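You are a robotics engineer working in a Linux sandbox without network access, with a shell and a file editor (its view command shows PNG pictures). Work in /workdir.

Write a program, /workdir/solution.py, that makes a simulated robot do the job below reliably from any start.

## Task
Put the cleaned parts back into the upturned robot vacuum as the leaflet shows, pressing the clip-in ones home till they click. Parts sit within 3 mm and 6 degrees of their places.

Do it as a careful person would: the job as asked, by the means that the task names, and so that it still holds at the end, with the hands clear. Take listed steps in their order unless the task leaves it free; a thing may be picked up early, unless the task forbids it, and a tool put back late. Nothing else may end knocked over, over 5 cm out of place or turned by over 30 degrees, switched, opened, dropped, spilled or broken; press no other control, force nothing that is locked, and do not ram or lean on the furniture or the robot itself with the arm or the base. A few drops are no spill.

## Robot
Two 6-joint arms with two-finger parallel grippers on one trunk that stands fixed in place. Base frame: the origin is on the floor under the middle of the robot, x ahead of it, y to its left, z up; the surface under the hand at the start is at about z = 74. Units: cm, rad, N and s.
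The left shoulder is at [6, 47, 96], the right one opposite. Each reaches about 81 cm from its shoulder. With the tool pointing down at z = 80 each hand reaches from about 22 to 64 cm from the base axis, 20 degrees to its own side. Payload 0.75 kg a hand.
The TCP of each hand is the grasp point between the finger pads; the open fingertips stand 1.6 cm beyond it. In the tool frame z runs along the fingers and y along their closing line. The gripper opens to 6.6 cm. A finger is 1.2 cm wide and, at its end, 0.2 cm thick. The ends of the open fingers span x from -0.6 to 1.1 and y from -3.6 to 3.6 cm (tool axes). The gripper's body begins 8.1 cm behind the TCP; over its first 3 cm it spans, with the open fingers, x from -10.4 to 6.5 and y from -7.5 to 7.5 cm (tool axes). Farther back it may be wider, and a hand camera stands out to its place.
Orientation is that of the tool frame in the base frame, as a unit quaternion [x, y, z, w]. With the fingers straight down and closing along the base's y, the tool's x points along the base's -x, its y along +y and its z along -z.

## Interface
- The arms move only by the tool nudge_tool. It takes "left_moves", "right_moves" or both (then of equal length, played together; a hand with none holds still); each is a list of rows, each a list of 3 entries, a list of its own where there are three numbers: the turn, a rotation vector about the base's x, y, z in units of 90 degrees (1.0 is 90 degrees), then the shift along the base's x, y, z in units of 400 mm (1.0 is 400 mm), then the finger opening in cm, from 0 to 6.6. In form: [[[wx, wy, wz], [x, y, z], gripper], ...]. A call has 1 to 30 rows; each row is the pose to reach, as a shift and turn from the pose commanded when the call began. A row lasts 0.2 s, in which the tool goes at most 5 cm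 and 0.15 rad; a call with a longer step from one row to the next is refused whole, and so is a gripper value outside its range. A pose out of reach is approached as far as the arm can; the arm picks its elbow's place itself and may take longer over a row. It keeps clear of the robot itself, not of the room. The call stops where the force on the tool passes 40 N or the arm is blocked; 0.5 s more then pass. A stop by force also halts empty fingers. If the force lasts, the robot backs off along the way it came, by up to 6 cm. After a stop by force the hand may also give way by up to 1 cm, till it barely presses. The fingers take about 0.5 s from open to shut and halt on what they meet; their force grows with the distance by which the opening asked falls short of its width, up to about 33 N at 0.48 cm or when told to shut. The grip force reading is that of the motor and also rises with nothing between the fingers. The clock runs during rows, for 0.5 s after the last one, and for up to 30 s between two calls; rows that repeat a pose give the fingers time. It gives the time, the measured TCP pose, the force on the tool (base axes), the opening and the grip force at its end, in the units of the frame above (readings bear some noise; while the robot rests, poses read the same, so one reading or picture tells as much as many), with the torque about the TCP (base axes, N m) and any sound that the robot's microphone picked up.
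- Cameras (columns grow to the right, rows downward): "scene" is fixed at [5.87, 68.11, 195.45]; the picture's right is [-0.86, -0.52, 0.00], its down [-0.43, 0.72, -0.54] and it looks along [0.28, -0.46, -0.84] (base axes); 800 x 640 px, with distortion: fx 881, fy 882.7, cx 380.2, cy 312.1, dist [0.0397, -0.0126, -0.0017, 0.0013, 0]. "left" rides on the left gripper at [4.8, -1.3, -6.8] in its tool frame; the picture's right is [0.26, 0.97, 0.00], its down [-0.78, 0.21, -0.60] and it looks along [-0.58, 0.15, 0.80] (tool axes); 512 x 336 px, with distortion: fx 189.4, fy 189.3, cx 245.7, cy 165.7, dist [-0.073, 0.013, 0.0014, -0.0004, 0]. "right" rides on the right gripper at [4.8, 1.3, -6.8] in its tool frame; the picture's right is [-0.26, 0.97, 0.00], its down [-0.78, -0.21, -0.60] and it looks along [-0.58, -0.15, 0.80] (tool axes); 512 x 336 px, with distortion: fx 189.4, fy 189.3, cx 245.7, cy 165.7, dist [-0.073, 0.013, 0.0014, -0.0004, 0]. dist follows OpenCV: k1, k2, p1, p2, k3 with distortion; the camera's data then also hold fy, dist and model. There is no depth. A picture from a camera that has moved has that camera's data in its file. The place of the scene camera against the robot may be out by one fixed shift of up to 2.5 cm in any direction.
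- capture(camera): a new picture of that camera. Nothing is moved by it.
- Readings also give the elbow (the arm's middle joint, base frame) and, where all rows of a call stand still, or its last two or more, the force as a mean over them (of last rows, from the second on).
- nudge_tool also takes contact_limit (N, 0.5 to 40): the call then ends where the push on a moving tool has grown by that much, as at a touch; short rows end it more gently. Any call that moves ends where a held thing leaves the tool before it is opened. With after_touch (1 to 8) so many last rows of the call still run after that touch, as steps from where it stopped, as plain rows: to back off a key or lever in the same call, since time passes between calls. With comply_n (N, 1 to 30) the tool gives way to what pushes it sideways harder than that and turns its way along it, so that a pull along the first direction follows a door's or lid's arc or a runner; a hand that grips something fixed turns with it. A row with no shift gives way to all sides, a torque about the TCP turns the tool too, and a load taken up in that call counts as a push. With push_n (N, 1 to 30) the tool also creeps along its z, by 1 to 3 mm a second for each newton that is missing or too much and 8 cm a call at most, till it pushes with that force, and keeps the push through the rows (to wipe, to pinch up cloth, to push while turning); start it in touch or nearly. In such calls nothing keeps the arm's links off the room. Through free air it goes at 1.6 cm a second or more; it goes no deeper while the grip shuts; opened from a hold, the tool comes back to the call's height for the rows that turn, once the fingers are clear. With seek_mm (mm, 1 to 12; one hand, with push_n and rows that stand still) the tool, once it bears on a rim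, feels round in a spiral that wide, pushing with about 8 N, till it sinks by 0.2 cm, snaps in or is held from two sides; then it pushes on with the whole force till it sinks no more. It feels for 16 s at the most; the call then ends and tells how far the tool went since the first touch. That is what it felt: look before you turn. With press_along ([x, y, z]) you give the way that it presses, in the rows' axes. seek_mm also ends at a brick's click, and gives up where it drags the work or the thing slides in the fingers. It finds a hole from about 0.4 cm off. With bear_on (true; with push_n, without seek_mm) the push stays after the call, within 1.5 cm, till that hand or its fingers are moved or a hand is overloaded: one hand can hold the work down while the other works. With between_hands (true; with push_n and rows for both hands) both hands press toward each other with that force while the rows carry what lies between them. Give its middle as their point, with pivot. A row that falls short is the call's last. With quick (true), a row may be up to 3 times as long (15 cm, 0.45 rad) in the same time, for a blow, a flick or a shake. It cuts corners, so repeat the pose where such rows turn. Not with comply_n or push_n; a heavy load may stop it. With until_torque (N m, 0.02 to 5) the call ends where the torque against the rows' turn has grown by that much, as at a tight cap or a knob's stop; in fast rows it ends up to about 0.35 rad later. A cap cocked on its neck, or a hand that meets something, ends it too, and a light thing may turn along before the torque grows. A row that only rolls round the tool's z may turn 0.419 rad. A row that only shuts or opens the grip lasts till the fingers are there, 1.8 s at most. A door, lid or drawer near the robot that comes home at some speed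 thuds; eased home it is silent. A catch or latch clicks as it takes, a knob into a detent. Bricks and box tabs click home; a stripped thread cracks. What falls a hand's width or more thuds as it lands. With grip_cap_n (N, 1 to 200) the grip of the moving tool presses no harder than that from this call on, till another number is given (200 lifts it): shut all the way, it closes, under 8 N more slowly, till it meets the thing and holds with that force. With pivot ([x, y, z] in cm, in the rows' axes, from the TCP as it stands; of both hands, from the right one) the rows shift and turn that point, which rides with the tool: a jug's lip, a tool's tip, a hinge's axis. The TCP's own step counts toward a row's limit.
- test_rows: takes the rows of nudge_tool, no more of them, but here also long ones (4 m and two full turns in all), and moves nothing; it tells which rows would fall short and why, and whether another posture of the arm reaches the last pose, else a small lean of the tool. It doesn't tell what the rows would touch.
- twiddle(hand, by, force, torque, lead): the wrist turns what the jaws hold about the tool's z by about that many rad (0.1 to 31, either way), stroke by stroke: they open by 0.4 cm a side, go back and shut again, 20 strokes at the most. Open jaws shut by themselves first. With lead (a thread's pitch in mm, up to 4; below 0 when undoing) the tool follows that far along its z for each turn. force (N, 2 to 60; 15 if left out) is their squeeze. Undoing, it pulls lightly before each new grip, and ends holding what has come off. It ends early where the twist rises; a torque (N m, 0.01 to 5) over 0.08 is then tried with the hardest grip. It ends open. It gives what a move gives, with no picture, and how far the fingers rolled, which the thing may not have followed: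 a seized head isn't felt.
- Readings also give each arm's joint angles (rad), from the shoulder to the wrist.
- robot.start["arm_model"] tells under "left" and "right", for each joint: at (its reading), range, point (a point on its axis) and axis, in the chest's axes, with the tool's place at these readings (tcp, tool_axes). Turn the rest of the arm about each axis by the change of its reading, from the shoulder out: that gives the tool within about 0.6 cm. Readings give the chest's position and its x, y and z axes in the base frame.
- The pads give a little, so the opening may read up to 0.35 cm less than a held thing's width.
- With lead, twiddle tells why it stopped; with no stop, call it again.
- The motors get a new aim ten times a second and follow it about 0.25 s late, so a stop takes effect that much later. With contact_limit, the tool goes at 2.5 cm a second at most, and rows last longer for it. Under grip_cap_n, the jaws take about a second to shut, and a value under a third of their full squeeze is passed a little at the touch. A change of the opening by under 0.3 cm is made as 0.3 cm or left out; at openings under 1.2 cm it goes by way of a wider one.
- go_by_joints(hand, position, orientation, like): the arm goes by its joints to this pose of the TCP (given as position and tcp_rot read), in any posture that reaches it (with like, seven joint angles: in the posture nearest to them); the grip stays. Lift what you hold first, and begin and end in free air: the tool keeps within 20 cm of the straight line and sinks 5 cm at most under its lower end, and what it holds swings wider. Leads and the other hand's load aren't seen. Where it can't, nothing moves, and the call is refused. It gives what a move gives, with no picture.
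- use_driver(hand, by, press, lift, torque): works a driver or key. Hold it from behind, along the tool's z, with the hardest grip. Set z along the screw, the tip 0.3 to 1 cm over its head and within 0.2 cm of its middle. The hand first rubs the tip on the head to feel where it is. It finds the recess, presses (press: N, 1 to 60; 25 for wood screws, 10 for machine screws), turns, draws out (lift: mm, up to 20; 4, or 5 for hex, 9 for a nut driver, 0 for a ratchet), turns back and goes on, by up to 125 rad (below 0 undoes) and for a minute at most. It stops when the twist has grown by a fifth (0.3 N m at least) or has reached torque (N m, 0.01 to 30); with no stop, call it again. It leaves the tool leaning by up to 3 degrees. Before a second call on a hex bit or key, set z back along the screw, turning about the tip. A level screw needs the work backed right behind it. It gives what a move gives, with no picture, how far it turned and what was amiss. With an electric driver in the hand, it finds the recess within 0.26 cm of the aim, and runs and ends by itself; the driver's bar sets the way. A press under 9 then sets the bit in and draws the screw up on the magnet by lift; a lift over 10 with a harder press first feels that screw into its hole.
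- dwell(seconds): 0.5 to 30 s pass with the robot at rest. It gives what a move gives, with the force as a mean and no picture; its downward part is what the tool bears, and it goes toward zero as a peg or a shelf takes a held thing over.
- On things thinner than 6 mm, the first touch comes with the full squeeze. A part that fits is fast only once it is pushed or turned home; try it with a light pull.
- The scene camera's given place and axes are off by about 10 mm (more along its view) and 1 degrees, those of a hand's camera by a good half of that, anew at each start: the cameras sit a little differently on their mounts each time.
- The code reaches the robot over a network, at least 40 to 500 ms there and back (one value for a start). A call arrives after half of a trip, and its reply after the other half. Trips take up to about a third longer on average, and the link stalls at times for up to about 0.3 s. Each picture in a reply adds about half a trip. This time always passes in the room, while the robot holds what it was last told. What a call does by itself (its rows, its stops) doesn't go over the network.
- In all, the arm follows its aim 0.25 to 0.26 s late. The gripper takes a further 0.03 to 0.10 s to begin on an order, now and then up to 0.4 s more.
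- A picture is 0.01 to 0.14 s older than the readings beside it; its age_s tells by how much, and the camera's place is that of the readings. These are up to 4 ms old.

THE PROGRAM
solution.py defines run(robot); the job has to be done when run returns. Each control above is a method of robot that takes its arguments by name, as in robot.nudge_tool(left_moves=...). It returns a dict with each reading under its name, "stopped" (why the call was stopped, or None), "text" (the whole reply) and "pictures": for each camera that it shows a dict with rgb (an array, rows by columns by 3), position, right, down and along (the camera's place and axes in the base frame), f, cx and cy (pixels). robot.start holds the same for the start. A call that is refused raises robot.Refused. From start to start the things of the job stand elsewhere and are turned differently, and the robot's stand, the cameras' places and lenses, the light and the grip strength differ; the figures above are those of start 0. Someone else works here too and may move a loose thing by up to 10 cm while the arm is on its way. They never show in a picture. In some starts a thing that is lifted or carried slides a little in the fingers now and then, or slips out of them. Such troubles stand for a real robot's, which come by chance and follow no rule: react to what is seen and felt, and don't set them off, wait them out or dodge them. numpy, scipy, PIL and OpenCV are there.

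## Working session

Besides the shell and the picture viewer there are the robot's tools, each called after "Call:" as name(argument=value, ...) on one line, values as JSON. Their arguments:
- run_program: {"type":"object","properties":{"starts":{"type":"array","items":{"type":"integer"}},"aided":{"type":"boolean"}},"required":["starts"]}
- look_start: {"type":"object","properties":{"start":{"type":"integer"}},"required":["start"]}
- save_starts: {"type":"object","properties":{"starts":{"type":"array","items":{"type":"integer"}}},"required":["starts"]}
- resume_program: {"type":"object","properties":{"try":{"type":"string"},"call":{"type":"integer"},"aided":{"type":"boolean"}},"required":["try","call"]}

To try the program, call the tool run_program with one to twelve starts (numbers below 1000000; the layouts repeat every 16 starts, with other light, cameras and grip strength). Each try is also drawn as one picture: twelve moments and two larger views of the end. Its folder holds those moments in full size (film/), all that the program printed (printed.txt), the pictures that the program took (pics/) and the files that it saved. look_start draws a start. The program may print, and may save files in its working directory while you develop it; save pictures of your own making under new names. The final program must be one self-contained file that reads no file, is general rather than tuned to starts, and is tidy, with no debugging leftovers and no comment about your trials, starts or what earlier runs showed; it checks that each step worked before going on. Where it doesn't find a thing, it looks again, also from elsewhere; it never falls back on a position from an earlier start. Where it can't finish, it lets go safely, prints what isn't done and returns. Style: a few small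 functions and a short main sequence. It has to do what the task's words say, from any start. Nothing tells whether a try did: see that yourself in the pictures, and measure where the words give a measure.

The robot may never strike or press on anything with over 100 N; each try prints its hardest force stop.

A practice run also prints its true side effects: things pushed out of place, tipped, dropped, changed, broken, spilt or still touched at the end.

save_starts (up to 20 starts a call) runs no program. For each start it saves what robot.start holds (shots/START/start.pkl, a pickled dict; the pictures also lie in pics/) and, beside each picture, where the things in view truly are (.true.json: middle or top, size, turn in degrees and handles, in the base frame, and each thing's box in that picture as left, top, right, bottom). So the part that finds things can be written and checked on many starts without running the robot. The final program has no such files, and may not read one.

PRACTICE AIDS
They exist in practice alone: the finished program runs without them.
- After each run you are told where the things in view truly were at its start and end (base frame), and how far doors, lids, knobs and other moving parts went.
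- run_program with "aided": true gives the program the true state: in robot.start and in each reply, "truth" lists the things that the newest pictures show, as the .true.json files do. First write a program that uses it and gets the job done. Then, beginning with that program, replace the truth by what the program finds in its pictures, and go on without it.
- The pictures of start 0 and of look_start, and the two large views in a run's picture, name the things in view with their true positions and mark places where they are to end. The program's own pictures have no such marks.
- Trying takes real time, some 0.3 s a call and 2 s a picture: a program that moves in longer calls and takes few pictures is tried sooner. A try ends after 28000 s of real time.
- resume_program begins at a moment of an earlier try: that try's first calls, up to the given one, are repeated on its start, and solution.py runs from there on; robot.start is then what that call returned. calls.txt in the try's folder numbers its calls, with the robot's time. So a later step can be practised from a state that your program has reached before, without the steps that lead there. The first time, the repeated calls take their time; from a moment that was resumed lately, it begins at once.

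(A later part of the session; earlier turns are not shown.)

```bash
cd /workdir; ls; wc -l src/*.py; cat src/a_geometry.py src/b_vision.py
```

```text
dev
pics
runs
shots
solution.py
src
start0
   91 src/a_geometry.py
  276 src/b_vision.py
   89 src/c_robot_model.py
  177 src/d_deck.py
  103 src/f_calibrate.py
   92 src/g_plan.py
  200 src/h_arm.py
  191 src/i_find.py
  178 src/j_handle.py
   87 src/k_main.py
 1484 total
"""Put the cleaned parts back into the upturned robot vacuum, in the leaflet's order.

Lengths are in cm and poses are 4 x 4 matrices. Everything is found by fitting edge models to the pictures.
"""
import cv2
import numpy as np
from scipy.optimize import least_squares
from scipy.spatial import ConvexHull

X, Y, Z = np.eye(3)


class Trouble(Exception):
    """A step did not work out."""


# ---------------------------------------------------------------- poses

def unit(v):
    return v / (np.linalg.norm(v, axis=-1, keepdims=True) + 1e-12)


def pose(at=(0, 0, 0), turn=np.eye(3)):
    T = np.eye(4)
    T[:3, :3], T[:3, 3] = turn, at
    return T


def twist(x):
    return pose(x[:3], cv2.Rodrigues(np.array(x[3:], float))[0])


def untwist(T):
    R = T[:3, :3]
    sine = np.array([R[2, 1] - R[1, 2], R[0, 2] - R[2, 0], R[1, 0] - R[0, 1]]) / 2
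    angle = np.arctan2(np.linalg.norm(sine), (np.trace(R) - 1) / 2)
    return np.r_[T[:3, 3], unit(sine) * angle if angle < 3 else cv2.Rodrigues(R.copy())[0][:, 0]]


def spin(axis, degrees):
    return twist(np.r_[0, 0, 0, np.radians(degrees) * np.asarray(axis)])


def inv(T):
    return pose(-T[:3, :3].T @ T[:3, 3], T[:3, :3].T)


def apply(T, points):
    return np.asarray(points) @ T[:3, :3].T + T[:3, 3]


def raised(T, height):
    return pose(height * Z) @ T


def turned(T, degrees, pivot=np.zeros(3)):
    """The pose turned about the vertical through a point of its own."""
    return pose(apply(T, pivot)) @ spin(Z, degrees) @ pose(-apply(T, pivot)) @ T


def apart(A, B):
    """Distance and angle (degrees) between two poses."""
    x = untwist(inv(A) @ B)
    return np.linalg.norm(x[:3]), np.degrees(np.linalg.norm(x[3:]))


def heading(T):
    return np.degrees(np.arctan2(T[1, 0], T[0, 0]))


def loose(shift, turn, T=np.eye(4)):
    """Information matrix of a pose T that may be off by so many cm and degrees, along the axes that T is given in."""
    axes = np.kron(np.eye(2), T[:3, :3])
    return axes.T @ np.diag(1 / np.r_[np.broadcast_to(shift, 3), np.radians(np.broadcast_to(turn, 3))] ** 2) @ axes


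def lying(T, shift=1.0, turn=8.0):
    """The information matrix for a thing that lies on a level surface of known height."""
    return loose((shift, shift, 0.15), (0.7, 0.7, turn), T)


def both(half, middle=0.0):
    return middle - half, middle + half


def lattice(xs, ys, zs):
    return np.stack(np.meshgrid(xs, ys, zs, indexing="ij"), -1).reshape(-1, 3).astype(float)


def steps(half, step):
    return np.arange(-half, half + step / 2, step)


# ---------------------------------------------------------------- edge models

SOLID, ROUND, MARK = range(3)   # a corner of a body, a mere outline, a line drawn on a face
BLACK, DARK, HOLLOW, PALE, WHITE, TOP, ANY, BLUE, STEEL, SLATE, TEAL, GREEN, YELLOW, ORANGE, RED = range(15)
# Least and most brightness against the table, hue, saturation, and whether it is brighter than what lies around it.
TONES = np.array([
    (0, 0.25, 185, 0, -1), (0, 0.45, 185, 0, -1), (0, 0.6, 185, 0, -1), (0.3, 1.5, 185, 0, 0), (0.35, 1.6, 185, 0, 1),
    (0.6, 1.6, 185, 0, 1), (0, 9, 0, -1, 0), (0.1, 0.9, 192, 0.28, 0), (0.1, 0.95, 175, 0.16, 0), (0.1, 1.1, 175, 0.1, 0),
    (0.1, 0.9, 148, 0.19, 0), (0.1, 0.9, 79, 0.26, 0), (0.15, 1.1, 18, 0.3, 0), (0.15, 1, 352.5, 0.35, 0), (0.1, 0.9, 331.5, 0.44, 0)])


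class Shape:
    """Points along a body's edges, and the convex lumps (sets of planes) that it is made of."""

    def __init__(self, step=0.25):
        self.step, self.rows, self.lumps = step, np.zeros((0, 16)), []

    def add(self, points, along, n1, n2, radius, kind, tone, gap):
        """A row holds a point, the edge's direction, its two faces' normals, its rounding, kind, tone and spacing."""
        columns = [np.broadcast_to(c, points.shape) for c in (points, along, n1, n2)]
        self.rows = np.vstack([self.rows, np.hstack(columns + [np.tile([radius, kind, tone, gap], (len(points), 1))])])
        return self

    def count(self, length, least):
        return max(least, round(length / self.step))

    def line(self, a, b, n1, n2, radius, kind, tone):
        a, b = np.array(a, float), np.array(b, float)
        length = np.linalg.norm(b - a)
        trim = min(0.12, length / 4)
        n = self.count(length - 2 * trim, 1)
        s = trim + (length - 2 * trim) * (np.arange(n)[:, None] + 0.5) / n
        return self.add(a + unit(b - a) * s, unit(b - a), n1, n2, radius, kind, tone, length / n)

    def ring(self, frame, size, z, radius, kind, tone, face=1):
        n = self.count(2 * np.pi * size, 12)
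        a = 2 * np.pi * np.arange(n)[:, None] / n
        u, v, w = frame[:3, :3].T
        out = np.cos(a) * u + np.sin(a) * v
        return self.add(frame[:3, 3] + out * (size - radius) + w * (z - face * radius), np.cross(w, out),
                        face * w, out, radius, kind, tone, 2 * np.pi * size / n)

    def patch(self, x, y, z, tone, frame=pose()):
        for k, (u, v) in enumerate(((x, y), (y, x))):
            for side in (0, 1):
                a = np.full((2, 3), float(z))
                a[:, k], a[:, 1 - k] = u, v[side]
                self.line(*apply(frame, a), frame[:3, 2], frame[:3, 1 - k] * (2 * side - 1), 0, MARK, tone)
        return self

    def box(self, x, y, z, radius, tone, kind=SOLID):
        core = np.array([x, y, z], float) + [radius, -radius]
        for k, si, sj in np.ndindex(3, 2, 2):
            i, j, a = (k + 1) % 3, (k + 2) % 3, np.zeros((2, 3))
            a[:, k], a[:, i], a[:, j] = core[k], core[i, si], core[j, sj]
            self.line(*a, np.eye(3)[i] * (2 * si - 1), np.eye(3)[j] * (2 * sj - 1), radius, kind, tone)
        return self.block(x, y, z, 0.03 + 0.3 * radius)

    def drum(self, frame, size, z, radius, tone, rims=(0, 1)):
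        u, v, w = frame[:3, :3].T
        for end in rims:
            self.ring(frame, size, z[end], radius, SOLID, tone, 2 * end - 1)
        for n1, n2 in ((u, v), (v, -u), (-u, -v), (-v, u)):
            self.line(frame[:3, 3] + w * (z[0] + radius), frame[:3, 3] + w * (z[1] - radius), n1, n2, size, ROUND, tone)
        a = np.arange(12)[:, None] * np.pi / 6
        normals = np.r_[np.cos(a) * u + np.sin(a) * v, [-w, w]]
        far = np.r_[[0.965 * size] * 12, -z[0], z[1]] - 0.03 - 0.3 * radius
        self.lumps.append(np.c_[normals, far + normals @ frame[:3, 3]])
        return self

    def block(self, x, y, z, shrink=0.0):
        ends = np.array([x, y, z], float)
        self.lumps.append(np.c_[np.r_[-np.eye(3), np.eye(3)], np.r_[-ends[:, 0], ends[:, 1]] - shrink])
        return self

    def hull(self, points, shrink=0.0):
        planes = np.unique(ConvexHull(points).equations.round(5), axis=0)
        self.lumps.append(np.c_[planes[:, :3], -planes[:, 3] - shrink])
        return self

    def hides(self, eye, points, margin=0.0):
        hidden, rays = np.zeros(len(points), bool), points - eye
        for planes in self.lumps:
            room = (planes[:, 3] + margin - planes[:, :3] @ eye)[:, None]
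            rate = planes[:, :3] @ rays.T
            t = room / np.where(np.abs(rate) < 1e-9, 1e-9, rate)
            hidden |= np.where(rate < 0, t, 0).max(0) < np.where(rate >= 0, t, 1).min(0)
        return hidden

    def room(self, points):
        """About how far the points lie outside the body."""
        return np.min([(points @ planes[:, :3].T - planes[:, 3]).max(-1) for planes in self.lumps], axis=0)

    def extent(self):
        return np.linalg.norm(self.rows[:, :3], axis=1).max() + 1 if len(self.rows) else np.inf

    def outline(self, T, others=()):
        """Rows seen by a camera that has the body at T; for every row its point, outward way and whether it is outline."""
        p, along, n1, n2 = self.rows[:, :12].reshape(-1, 4, 3).transpose(1, 0, 2)
        radius, kind = self.rows[:, 12], self.rows[:, 13]
        eye = inv(T)[:3, 3]
        view = unit(p - eye)
        f1, f2 = (n1 * view).sum(1) < 0, (n2 * view).sum(1) < 0
        out = np.cross(along, p - eye)
        grown = radius / np.sqrt(np.clip(1 - radius ** 2 / ((out ** 2).sum(1) + 1e-9), 0.3, 1))
        out = unit(out) * np.where((out * np.where((kind == MARK)[:, None], n2, n1 + n2)).sum(1) < 0, -1, 1)[:, None]
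        rim = (f1 != f2) & (kind != MARK)
        at = p + np.where(rim[:, None], out * grown[:, None], unit(n1 + n2) * radius[:, None])
        seen = np.where(kind == MARK, (n1 * view).sum(1) < -0.15, rim | (f1 & f2 & (kind == SOLID)))
        seen = np.flatnonzero(seen & (apply(T, at)[:, 2] > 1.5))
        seen = seen[~self.hides(eye, at[seen])]
        for other, place, margin in others:
            to = inv(place)
            seen = seen[~other.hides(to[:3, 3], apply(to @ T, at[seen]), margin)]
        return seen, at, out, rim | (kind == MARK)


def likeness(rgb, tone, lenient=1.0):
    """How well colours match a tone (0 to 1), and how strongly they show it."""
    least, most, hue, full, bright = tone
    total = rgb.sum(-1) + 0.05
    u, v = (rgb[..., 0] - rgb[..., 2]) / total, (2 * rgb[..., 1] - rgb[..., 0] - rgb[..., 2]) / total / 1.732
    along = u * np.cos(np.radians(hue)) + v * np.sin(np.radians(hue))
    across = v * np.cos(np.radians(hue)) - u * np.sin(np.radians(hue))
    coloured = ((along - np.clip(along, 0.62 * full / lenient, 1.5 * full * max(1, lenient - 0.3))) / (0.15 * full + 1e-6)) ** 2
    coloured += (across / (0.012 + 0.07 * np.abs(along)) / lenient) ** 2
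    grey = np.maximum(np.hypot(along - 0.02, across) - 0.03, 0) ** 2 / (0.03 * lenient ** 2) ** 2
    off = (total / 3 - np.clip(total / 3, least, most)) ** 2 / 0.1 ** 2 + np.where(full > 0, coloured, grey * (full == 0))
    return np.exp(-0.5 * off), np.where(full > 0, along, bright * total / 3)


def table_white(rgb):
    """The colour of the table, taken as the bright end of the picture's greys."""
    px = np.float32(rgb[::3, ::3].reshape(-1, 3))
    px = px[np.ptp(px, axis=1) < 0.22 * px.max(1)]
    level = px.mean(1)
    low, high = np.percentile(level, [80, 97])
    return np.median(px[(level >= low) & (level <= high)], axis=0)


class Picture:
    """A picture in units of the table's white, with the camera's place and the things that block its view."""

    def __init__(self, data, white, place=None):
        self.f, self.c = np.array([data["f"], data.get("fy", data["f"])]), np.array([data["cx"], data["cy"]])
        self.dist, self.place, self.blocks, self.maps = np.array(data.get("dist", np.zeros(5))), place, [], {}
        if place is None:
            u, _, v = np.linalg.svd(np.array([data["right"], data["down"], data["along"]]).T)
            self.place = pose(data["position"], u @ v)
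        self.rgb = cv2.GaussianBlur(np.float32(data["rgb"]), (0, 0), 0.7) / np.float32(white)

    def project(self, points):
        xy = points[..., :2] / np.maximum(points[..., 2:], 0.3)
        x, y = xy[..., 0], xy[..., 1]
        r2 = np.minimum(x * x + y * y, 3.5)
        k1, k2, p1, p2, k3 = self.dist
        xy = xy * (1 + r2 * (k1 + r2 * (k2 + r2 * k3)))[..., None]
        xy += np.stack([2 * p1 * x * y + p2 * (r2 + 2 * x * x), p1 * (r2 + 2 * y * y) + 2 * p2 * x * y], -1)
        return xy * self.f + self.c

    def inside(self, px, border=3):
        return np.all((px > border) & (px < np.array(self.rgb.shape[1::-1]) - 1 - border), axis=-1)

    def sample(self, px):
        return cv2.remap(self.rgb, np.float32(px), None, cv2.INTER_LINEAR, borderMode=cv2.BORDER_REPLICATE)

    def seen_from_camera(self, place, others):
        to = inv(self.place)
        return to @ place, [(shape, to @ T, margin) for shape, T, margin in [*self.blocks, *others]]

    def probe(self, shape, T, others, reach):
        """Look for each edge point along its normal: places (pixels), their scores, and how the pose moves them."""
        seen, at, out, rim = shape.outline(T, others)
        px = self.project(apply(T, at[seen]))
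        seen, px = seen[self.inside(px)], px[self.inside(px)]
        if len(seen) < 6:
            return None
        at, out, rim, rows = at[seen], out[seen], rim[seen], shape.rows[seen]
        along = self.project(apply(T, at + 0.01 * rows[:, 3:6])) - px
        share = np.minimum(1, np.linalg.norm(along, axis=1) * 25 * rows[:, 15]) * np.where(rim, 1, 0.3)
        along = unit(along)
        normal = along[:, ::-1] * [1, -1]
        normal *= np.sign(((self.project(apply(T, at + 0.01 * out)) - px) * normal).sum(1))[:, None]
        offsets = np.arange(-reach - 2, reach + 3)
        grid = px[:, None] + offsets[:, None] * normal[:, None]
        rgb = sum(self.sample(grid + k * along[:, None]) for k in (-1.3, 0, 1.3)) / 3
        jump = np.linalg.norm(rgb[:, 2:] - rgb[:, :-2], axis=2)
        a, b, c = jump[:, :-2], jump[:, 1:-1], jump[:, 2:]
        where = offsets[2:-2] + np.clip(0.5 * (a - c) / np.minimum(a - 2 * b + c, -1e-6), -0.5, 0.5)
        inner, outer = rgb[:, :-4], rgb[:, 4:]
        contrast = b / (0.1 + (inner + outer).mean(2) / 2)
        score = (b >= a) * (b > c) * contrast ** 2 / (contrast ** 2 + 0.15 ** 2) * self.inside(grid[:, 2:-2], 1)
        tone = TONES[rows[:, 14].astype(int)].T[:, :, None]
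        (own, strong), (beyond, weak) = likeness(inner, tone, 1.7), likeness(outer, tone, 1.7)
        score *= own * np.where(rim[:, None], np.where(strong >= weak, 1, 0.15), 0.8 * beyond)
        slope = np.stack([((self.project(apply(T, at + 0.001 * e)) - px) * normal).sum(1) for e in np.eye(3)], 1) * 1000
        return dict(J=np.c_[slope, np.cross(at, slope)], where=where, score=score, share=share, seen=seen, px=px, normal=normal)

    def fit(self, shape, expected, info, others=(), reaches=(10, 5, 3, 2), start=None):
        """Pull a shape onto the picture's edges, held by the prior (expected, info)."""
        T0, others = self.seen_from_camera(expected, others)
        T = T0 if start is None else inv(self.place) @ start
        for reach in reaches:
            found = self.probe(shape, T, others, reach)
            if found is None:
                return Fit(expected, 0.0, 0.0, np.zeros((6, 6)))
            J, x, off = found["J"], np.zeros(6), untwist(inv(T0) @ T)
            for width in np.array([0.6, 0.45, 0.35, 0.3]) * reach + 0.2:
                where, weight = nearest_edges(found, J @ x, width)
                H = 2 * (J.T * weight) @ J
                x = np.linalg.solve(H + info, 2 * (J.T * weight) @ where - info @ off)
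            T = T @ twist(x)
        amount = found["share"].sum()
        return Fit(self.place @ T, nearest_edges(found, J @ x, 1.0)[1].sum() / amount, amount, H)

    def edge_maps(self, spread):
        """For eight directions, how near each pixel is to an edge that runs that way."""
        if spread not in self.maps:
            gx, gy = (cv2.Sobel(self.rgb, cv2.CV_32F, i, 1 - i, scale=0.25) for i in (1, 0))
            level = 0.1 + cv2.blur(self.rgb, (5, 5)).mean(2)
            slopes = [np.linalg.norm(gx * np.cos(a) + gy * np.sin(a), axis=2) / level for a in np.arange(8) * np.pi / 8]
            edges = [np.float32(np.maximum(slopes[k] - 2 * slopes[k - 4], 0)) ** 2 for k in range(8)]
            edges = [cv2.dilate(e / (e + 0.12 ** 2), np.ones((spread, spread))) for e in edges]
            self.maps[spread] = np.array([cv2.GaussianBlur(e, (0, 0), spread / 2.5) for e in edges])
        return self.maps[spread]

    def sweep(self, shape, place, shifts, spread, others=()):
        """How well the shape's outline meets edges at each of these shifts (in its own axes)."""
        T, others = self.seen_from_camera(place, others)
        seen, at, _, rim = shape.outline(T, others)
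        seen = seen[rim[seen] & self.inside(self.project(apply(T, at[seen])))]
        seen = seen[::max(1, len(seen) // 120)]
        if len(seen) < 6:
            return np.zeros(len(shifts))
        points, maps = apply(T, at[seen]), self.edge_maps(spread)
        way = self.project(apply(T, at[seen] + 0.01 * shape.rows[seen, 3:6])) - self.project(points)
        bins = np.round(np.arctan2(way[:, 0], -way[:, 1]) * 8 / np.pi).astype(int) % 8
        px = np.round(self.project(points + (shifts @ T[:3, :3].T)[:, None])).astype(int)
        return maps[bins, px[..., 1].clip(0, maps.shape[1] - 1), px[..., 0].clip(0, maps.shape[2] - 1)].mean(1)

    def search(self, shape, place, info, span, turns, others=(), tries=3):
        """Fit a shape that may lie up to span cm to the side of the given place, and be turned by any of these turns."""
        pixel = np.linalg.norm(place[:3, 3] - self.place[:3, 3]) / self.f[0]
        grid = steps(np.ceil(span / 3 / pixel) * 3 * pixel, 3 * pixel)
        shifts, starts = lattice(grid, grid, [0]), []
        for turn in turns:
            T = turned(place, turn, (shape.rows[:, :3].min(0) + shape.rows[:, :3].max(0)) / 2)
            score = self.sweep(shape, T, shifts @ T[:3, :3], 5, others)
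            starts.append((score.max(), pose(shifts[score.argmax()]) @ T))
        starts = [T for _, T in sorted(starts, key=lambda s: -s[0])[:tries]]
        return max((self.fit(shape, T, info, others, (8, 5, 3, 2)) for T in starts), key=lambda fit: fit.quality)

    def shows(self, points, others=()):
        """Which of these points of the room are in the picture and not hidden, and their pixels."""
        local = apply(inv(self.place), points)
        px = self.project(local)
        seen = self.inside(px) & (local[:, 2] > 0.55 * np.linalg.norm(local, axis=1))
        for shape, place, margin in [*self.blocks, *others]:
            to = inv(place)
            seen[seen] = ~shape.hides(apply(to, self.place[:3, 3]), apply(to, points[seen]), margin)
        return seen, px


class Fit:
    """A pose, the share of the visible edges that agree with it, their amount, and the information they give."""

    def __init__(self, place, quality, amount, info):
        self.place, self.quality, self.amount, self.info = place, quality, amount, info


def nearest_edges(found, guess, width):
    weight = found["score"] * np.exp(-0.5 * ((found["where"] - guess[:, None]) / width) ** 2)
    best = weight.argmax(1)[:, None]
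    return np.take_along_axis(found["where"], best, 1)[:, 0], np.take_along_axis(weight, best, 1)[:, 0] * found["share"]
```

```bash
cd /workdir; cat src/c_robot_model.py src/d_deck.py
```

```text
# ---------------------------------------------------------------- the robot's build

SHOULDER = {"left": np.array([6.0, 47.0, 96.0]), "right": np.array([6.0, -47.0, 96.0])}
MIRROR = {"left": -1, "right": 1}
UPPER_ARM, FOREARM, HAND, BEND = 30.58, 30.0, 19.97, 0.196
TIP = 1.6                       # the fingertips stand this far beyond the TCP
WIDE = 6.6
DOWN = pose(turn=np.diag([-1.0, 1.0, -1.0]))


def about(axis, angle):
    """Rotation matrices about y (1) or z (2) for an array of angles."""
    R, i, j = np.zeros(np.shape(angle) + (3, 3)), (axis + 1) % 3, (axis + 2) % 3
    R[..., axis, axis], R[..., i, i], R[..., j, j] = 1, np.cos(angle), np.cos(angle)
    R[..., j, i], R[..., i, j] = np.sin(angle), -np.sin(angle)
    return R


def links(side, q):
    """Elbow, wrist and tool pose for joint angles (one set or many)."""
    s, (waist, shoulder, elbow, roll, wrist, turn) = MIRROR[side], np.moveaxis(q, -1, 0)
    base = about(2, s * waist)
    forearm = base @ about(1, shoulder + elbow)
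    knee = SHOULDER[side] + UPPER_ARM * (base @ about(1, shoulder + BEND))[..., 2]
    centre = knee + FOREARM * forearm[..., 2]
    T = np.zeros(np.shape(waist) + (4, 4))
    T[..., :3, :3] = forearm @ about(2, s * roll) @ about(1, wrist) @ about(2, s * turn)
    T[..., :3, 3], T[..., 3, 3] = centre + HAND * T[..., :3, 2], 1
    return knee, centre, T


def forward(side, q):
    return links(side, q)[2]


def inverse(side, T, reach=60.0):
    """Joint angles for tool poses (one or many), elbow up and wrist bent down. What is too far is drawn in."""
    w = T[..., :3, 3] - HAND * T[..., :3, 2] - SHOULDER[side]
    far = np.clip(np.linalg.norm(w, axis=-1), 5, reach)
    waist, slope = np.arctan2(w[..., 1], w[..., 0]), np.arctan2(np.hypot(w[..., 0], w[..., 1]), w[..., 2])
    upper = slope - np.arccos(np.clip((UPPER_ARM ** 2 + far ** 2 - FOREARM ** 2) / (2 * UPPER_ARM * far), -1, 1))
    lower = slope + np.arccos(np.clip((FOREARM ** 2 + far ** 2 - UPPER_ARM ** 2) / (2 * FOREARM * far), -1, 1))
    M, s = np.swapaxes(about(2, waist) @ about(1, lower), -1, -2) @ T[..., :3, :3], MIRROR[side]
    return np.stack([s * waist, upper - BEND, lower - upper + BEND, s * np.arctan2(M[..., 1, 2], M[..., 0, 2]),
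                     np.arccos(np.clip(M[..., 2, 2], -1, 1)), s * np.arctan2(M[..., 2, 1], -M[..., 2, 0])], -1)


def jacobian(side, q):
    """Shift and turn of the tool, in the base's axes, for each radian of each joint."""
    here, moved = forward(side, q), forward(side, q + 1e-5 * np.eye(6))
    return np.array([np.r_[(T - here)[:3, 3], untwist(T @ inv(here))[3:]] for T in moved]).T * 1e5


def nominal_mount(side):
    s = MIRROR[side]
    u, _, v = np.linalg.svd(np.array([[-0.26 * s, 0.97, 0], [-0.78, -0.21 * s, -0.6], [-0.58, -0.15 * s, 0.8]]).T)
    return pose([4.8, 1.3 * s, -6.8], u @ v)


def finger_edges(opening):
    """The edges of the fingertips, by which a hand camera learns where it sits."""
    shape, h = Shape(0.2), opening / 2
    for k in (-1, 1):
        a, b, c, d = np.array([(-0.16, h, TIP), (0.82, h, TIP), (-0.16, h + 0.19, TIP), (0.82, h + 0.19, TIP)]) * [1, k, 1]
        A, B, C, D = np.array([(-1.57, h + 0.38, -2.4), (1.62, h + 0.38, -2.4),
                               (-0.7, h + 1.26, -0.9), (1.32, h + 1.26, -0.9)]) * [1, k, 1]
        outer, near, far = unit(np.cross([d - c, B - b, A - a], [D - c, D - b, C - a]))
        inner, outer, near, far = -k * Y, outer * np.sign(outer[1] * k), near * np.sign(near[0]), -far * np.sign(far[0])
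        for u, v, n1, n2, kind in [(a, b, inner, Z, ROUND), (a, A, inner, far, ROUND), (d, D, outer, near, ROUND),
                                   (b, B, inner, near, SOLID), (c, C, outer, far, ROUND)]:
            shape.line(u, v, n1, n2, 0, kind, BLACK)
        tip = np.array([a, b, c, d])
        shape.hull(np.r_[tip, tip + 1.8 * (np.array([A, B, C, D]) - tip)], 0.06)
    return shape


def finger_lumps(opening):
    """What the fingers hide from the hand camera."""
    shape = Shape()
    blade = [(-0.25, 0, TIP), (0.77, 0, TIP), (-0.25, 0.2, TIP), (0.77, 0.2, TIP),
             (-2.9, 0.4, -6), (2.2, 0.6, -6), (1.75, 2.2, -3), (-1.95, 2.2, -3), (-1.65, 0.35, -2.4)]
    root = [(1.75, 0.4, -1.9), (1.75, 2.2, -1.9), (2.35, 0.4, -3.5), (2.95, 2.3, -3.5), (2.35, 0.4, -7),
            (2.95, 2.3, -7), (-2.25, 0.4, -7), (-2.25, 2.3, -7), (-2.25, 2.2, -2)]
    for k in (-1, 1):
        for points in (blade, root):
            shape.hull((np.array(points) + [0, opening / 2, 0]) * [1, k, 1])
    return shape


# ---------------------------------------------------------------- the vacuum and its parts

TABLE, DECK_HEIGHT = 74.0, 7.0
ON_SIDE = pose((-2.7, 0, 1.6)) @ spin(Y, 90)


def deck_shape():
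    """The upturned vacuum. Its frame lies on the deck, with y toward the dust cassette's bay."""
    s = Shape(0.4)
    for half, y in ((6.11, both(2.91, 9.28)), (7.11, both(1.49, -1.15)), (7.11, both(1.49, 2.11)), (3.71, both(2.01, -7.01))):
        s.patch(both(half), y, 0, HOLLOW)
    s.ring(pose((0, -12.4, 0)), 1.66, 0, 0, MARK, HOLLOW).ring(pose(), 15.15, 0, 0, MARK, PALE)
    s.patch((7.2, 10.05), (6.2, 10.03), 0, WHITE)
    for k in (-1, 1):
        s.patch(both(1.71, 11.3 * k), both(4.01, 0.48), 0, HOLLOW).patch(both(0.37, 8 * k), both(1.21, 0.48), 0, HOLLOW)
        s.patch(both(0.79, 12.39 * k), both(0.49, -5.9), 0.05, HOLLOW).patch(both(0.685, 3.6 * k), both(0.99, -12.2), 0.05, ANY)
        s.drum(pose((9.02 * k, -9.69, 0)), 0.27, (0, 0.88), 0.1, ANY, rims=(1,))
    return s


def slab(x, y, z, radius, tone, kind=SOLID):
    return Shape().box(both(x), both(y), (0, z), radius, tone, kind)


def plate_on_plug(plate, plug, tone):
    return slab(*plug, 0.8, 0.05, tone, ROUND).box(both(plate[0]), both(plate[1]), (0.8, 1), 0.05, tone, ROUND)


def window(shape, x, y, z, kind, tone, face=Z):
    """The four edges round an opening."""
    for (a, b), normal in zip([((x[0], y[0]), (x[1], y[0])), ((x[0], y[1]), (x[1], y[1])),
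                               ((x[0], y[0]), (x[0], y[1])), ((x[1], y[0]), (x[1], y[1]))], (Y, -Y, X, -X)):
        shape.line((*a, z), (*b, z), face, normal, 0, kind, tone)
    return shape


def roller_shape(tone):
    s = Shape().drum(pose((0, 0, 1.4)) @ spin(Y, 90), 1.31, both(6.23), 0, tone, rims=())
    return s.box((-7, -6.23), both(1.39), (0, 2.8), 0.2, DARK).box((6.23, 7), both(1.39), (0, 2.8), 0.2, DARK)


def guard_shape():
    s = Shape(0.35).box(both(8.5), both(3.8), (0.78, 1.8), 0.04, YELLOW, ROUND)
    s.lumps.clear()
    window(s, both(6.03), both(3.23), 1.8, ROUND, YELLOW).box(both(6.2), both(0.39), (1.4, 2.4), 0.04, YELLOW, ROUND)
    for k in (-1, 1):
        s.line((-7.3, 3.23 * k, 0.78), (7.3, 3.23 * k, 0.78), -Z, -k * Y, 0, ROUND, YELLOW)
        s.block(both(8.5), both(0.28, 3.52 * k), (0.78, 1.8), 0.04).block(both(0.6, 7.9 * k), both(3.8), (0.78, 1.8), 0.04)
        s.block(both(1.2, 7.23 * k), both(3.8), (1.55, 1.8), 0.04).box(both(0.27, 8 * k), both(1.1), (0, 0.78), 0.03, DARK, ROUND)
    return s


def cassette_shape():
    s = slab(6, 2.8, 4, 0.04, SLATE)
    s.lumps.clear()
    for k in (-1, 1):
        window(s, both(2.82, 2.93 * k), both(2.53), 4, SOLID, ANY)
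        s.block(both(6), both(0.135, 2.665 * k), (0, 4), 0.04).block(both(0.125, 5.875 * k), both(2.8), (0, 4), 0.04)
    return s.block(both(0.11), both(2.8), (0, 4), 0.04).block(both(6), both(2.8), (0, 0.25), 0.04)


def wheel_shape():
    axle = pose((0, 0, 2.8)) @ spin(Y, 90)
    s = slab(1.62, 3.91, 3, 0.22, DARK).drum(axle, 2.6, both(0.95), 0.4, DARK)
    return s.ring(axle, 1.71, 0.95, 0, MARK, WHITE).ring(axle, 1.71, -0.95, 0, MARK, WHITE, -1)


def caster_shape():
    return Shape(0.15).drum(pose(), 1.52, (0, 2.35), 0.15, PALE).drum(pose((0, 0, 2.28)) @ spin(Y, 90), 1.11, both(0.92), 0.7, DARK)


def brush_shape():
    s = Shape(0.15).drum(pose(), 1.09, (0, 1.65), 0.08, ORANGE)
    for k in (-1, 1):
        s.drum(pose((0, 0, 1)) @ spin(Y, 90 * k), 0.24, (1, 2.2), 0.05, ORANGE, rims=(1,))
        a, b, c, d = [(k * x, y, 1.12) for x, y in ((2.2, -0.08), (4.6, -0.45), (4.6, 0.45), (2.2, 0.08))]
        s.line(a, b, Z, -Y, 0, MARK, DARK).line(b, c, Z, k * X, 0, MARK, DARK).line(c, d, Z, Y, 0, MARK, DARK)
        s.block(both(1.2, 3.4 * k), both(0.3), (1, 1.1), 0.03)
    return s


class Grasp:
    """The tool's pose in a part's frame, the part's width there, and how much worse than the best grasp it is."""

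    def __init__(self, tool, width, cost):
        self.tool, self.width, self.cost = tool, width, cost
        self.opening, self.release = min(WIDE, width + 1.8), min(WIDE, width + 0.8)


def pinches(turns, points, width, cost=0.0, pitches=steps(55, 5), past=None):
    """Grasps that close along y, turned by turns. The fingertips end at the point's height, or so far past the point."""
    grasps = []
    for turn, point, pitch in [(t + flip, p, a) for t in turns for flip in (0, 180) for p in points for a in pitches]:
        raised = 0.49 * abs(np.sin(np.radians(pitch))) if past is None else 0
        tool = pose(np.add(point, raised * Z)) @ spin(Z, turn) @ spin(Y, pitch) @ DOWN @ pose((-0.33, 0, (past or 0) - TIP))
        grasps.append(Grasp(tool, width, cost + 0.3 * np.hypot(*point[:2])))
    return grasps


class Kind:
    """A kind of part. Its frame lies in the middle of its underside, as it is to sit in the vacuum.

    usual is the share of its edges that a picture shows as a rule, and blob the patch of it that has its tone."""

    def __init__(self, name, shape, size, tone, usual, grasps, turns=(0, 180), rests=(pose(),), blob=None):
        self.name, self.shape, self.size, self.tone, self.usual = name, shape, np.array(size), tone, usual
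        self.grasps, self.turns, self.rests, self.blob = grasps, turns, rests, blob
        self.corners = lattice(*[both(half) for half in (self.size[:2] if blob is None else np.array(blob)) / 2], (0, size[2]))
        for grasp in grasps:    # the camera ought to see the near end of a part in the hand
            grasp.cost += np.clip(1.5 * (apply(inv(grasp.tool), self.corners)[:, 0].max() - 4.3), 0, 4)

    def doubt(self, rest):
        """The turns that a part may have against its footprint."""
        if self.blob is not None:
            return range(0, 180, 12)
        sides = np.abs(rest[:2, :3]) @ self.size
        return [a + b for a in (-8, 0, 8) for b in range(0, 180 if rest[2, 2] > 0.5 else 360, 90 if np.ptp(sides) < 2.5 else 180)]


def along(offsets, height):
    return [(x, 0, height) for x in offsets]


def filter_grasps():
    return pinches([0], [(0, 0, 0.55)], 4.6) + pinches([90], [(0, 0, 0.55)], 5.2, 0.3)


DECK = deck_shape()
CASING = Shape().drum(pose(), 15.5, (-DECK_HEIGHT, -0.03), 0, ANY)
BATTERY = Kind("battery pack", slab(3.6, 1.9, 2.03, 0.3, BLUE).patch(both(2.53), both(1.22), 2.05, WHITE), (7.2, 3.8, 2), BLUE, 0.8,
               pinches([0], along((0, -1.5, 1.5), 0.95), 3.8))
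COVER = Kind("battery cover", plate_on_plug((4.2, 2.5), (3.6, 1.9), DARK), (8.4, 5, 1), DARK, 0.85,
             pinches([0], along((0, -1, 1, -2.5, 2.5), 0.5), 5))
GREEN_ROLLER, RED_ROLLER = (Kind(name + " roller", roller_shape(tone), (14, 2.8, 2.8), tone, 0.7,
                                 pinches([0], along((0, -3.4, 3.4, -5, 5), 0.9), 2.6)) for name, tone in (("green", GREEN), ("red", RED)))
GUARD = Kind("roller guard", guard_shape(), (17, 7.6, 2.4), YELLOW, 0.7, pinches([0], along((0, -4.7, 4.7), 1.5), 0.8))
CASSETTE = Kind("dust cassette", cassette_shape(), (12, 5.6, 4), STEEL, 0.6,
                pinches([0], along((0, -2.4, 2.4, -4, 4), 2.4), 5.6) + pinches([90], [(0, 0, 2.7)], 0.25, 0.5, steps(45, 5)), turns=(0,))
FOAM = Kind("foam filter", slab(2.6, 2.3, 1.3, 0.08, DARK), (5.2, 4.6, 1.3), DARK, 0.85, filter_grasps())
PLEATED = Kind("pleated filter", window(slab(2.6, 2.3, 1.4, 0.05, TEAL), both(2.31), both(2), 1.4, MARK, TEAL), (5.2, 4.6, 1.4), TEAL, 0.65,
               filter_grasps())
LID = Kind("cassette lid", plate_on_plug((6, 2.8), (5.6, 2.4), STEEL), (12, 5.6, 1), STEEL, 0.75,
           pinches([0], along((0, -2.4, 2.4, -4, 4), 0.5), 5.6))
BRUSH = Kind("side brush", brush_shape(), (9.2, 2.2, 1.7), ORANGE, 0.75, pinches([0, -25, 25], [(0, 0, 0.5)], 2.2), blob=(2.2, 2.2))
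CASTER = Kind("swivel caster", caster_shape(), (3.1, 3.1, 3.4), DARK, 0.6, pinches(range(0, 180, 30), [(0, 0, 1.2)], 3.1), blob=(2, 2))
WHEEL = Kind("wheel unit", wheel_shape(), (3.2, 7.8, 5.4), DARK, 0.8,
             pinches([90], [(0, 0, 3.4)], 1.9) + pinches([0], [(0, 0, 3.6)], 4.95, 0.5, steps(100, 5), past=0.4),
             rests=(pose(), ON_SIDE))


class Step:
    """One of the leaflet's steps: the part, and where its underside is to sit on the deck (or in another part).

    It meets the rim of its bay so far above that seat, and is let go so far above it. Walls hide what lies in the bay."""

    def __init__(self, kind, seat, rim, release, bay=None, clips=True, within=None):
        self.kind, self.seat, self.rim, self.release, self.clips, self.within = kind, pose(seat), rim, release, clips, within
        self.walls = Shape()
        for k in (-1, 1) if bay else ():
            self.walls.block(both(5, k * (bay[0] + 5)), both(15), (-3, rim - 0.03))
            self.walls.block(both(15), both(5, k * (bay[1] + 5)), (-3, rim - 0.03))


STEPS = [Step(BATTERY, (0, -7.01, -2.8), 2.8, 2.0, (3.71, 2.01)),
         Step(COVER, (0, -7.01, -0.6), 0.6, 0.25, (3.71, 2.01)),
         Step(GREEN_ROLLER, (0, 2.11, -2.2), 2.2, 1.45, (7.11, 1.49)),
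         Step(RED_ROLLER, (0, -1.15, -2.2), 2.2, 1.45, (7.11, 1.49)),
         Step(GUARD, (0, 0.48, -0.8), 0.8, 0.2, (8.37, 1.21)),
         Step(CASSETTE, (0, 9.28, -3.5), 3.5, 1.3, (6.11, 2.91)),
         Step(FOAM, (2.93, 0, 0.25), 3.75, 3.33, within=CASSETTE),
         Step(PLEATED, (2.93, 0, 1.55), 2.45, 2.03, within=CASSETTE),
         Step(LID, (0, 0, 3.3), 0.7, 0.35, within=CASSETTE),
         Step(CASTER, (0, -12.4, -1.5), 1.5, 0.45, (1.66, 1.66)),
         *(Step(WHEEL, (x, 0.48, -3), 3, 0.3, (1.71, 4.01)) for x in (11.3, -11.3)),
         *(Step(BRUSH, (x, -9.69, 0), 0.88, 0.25) for x in (9.02, -9.02))]
```

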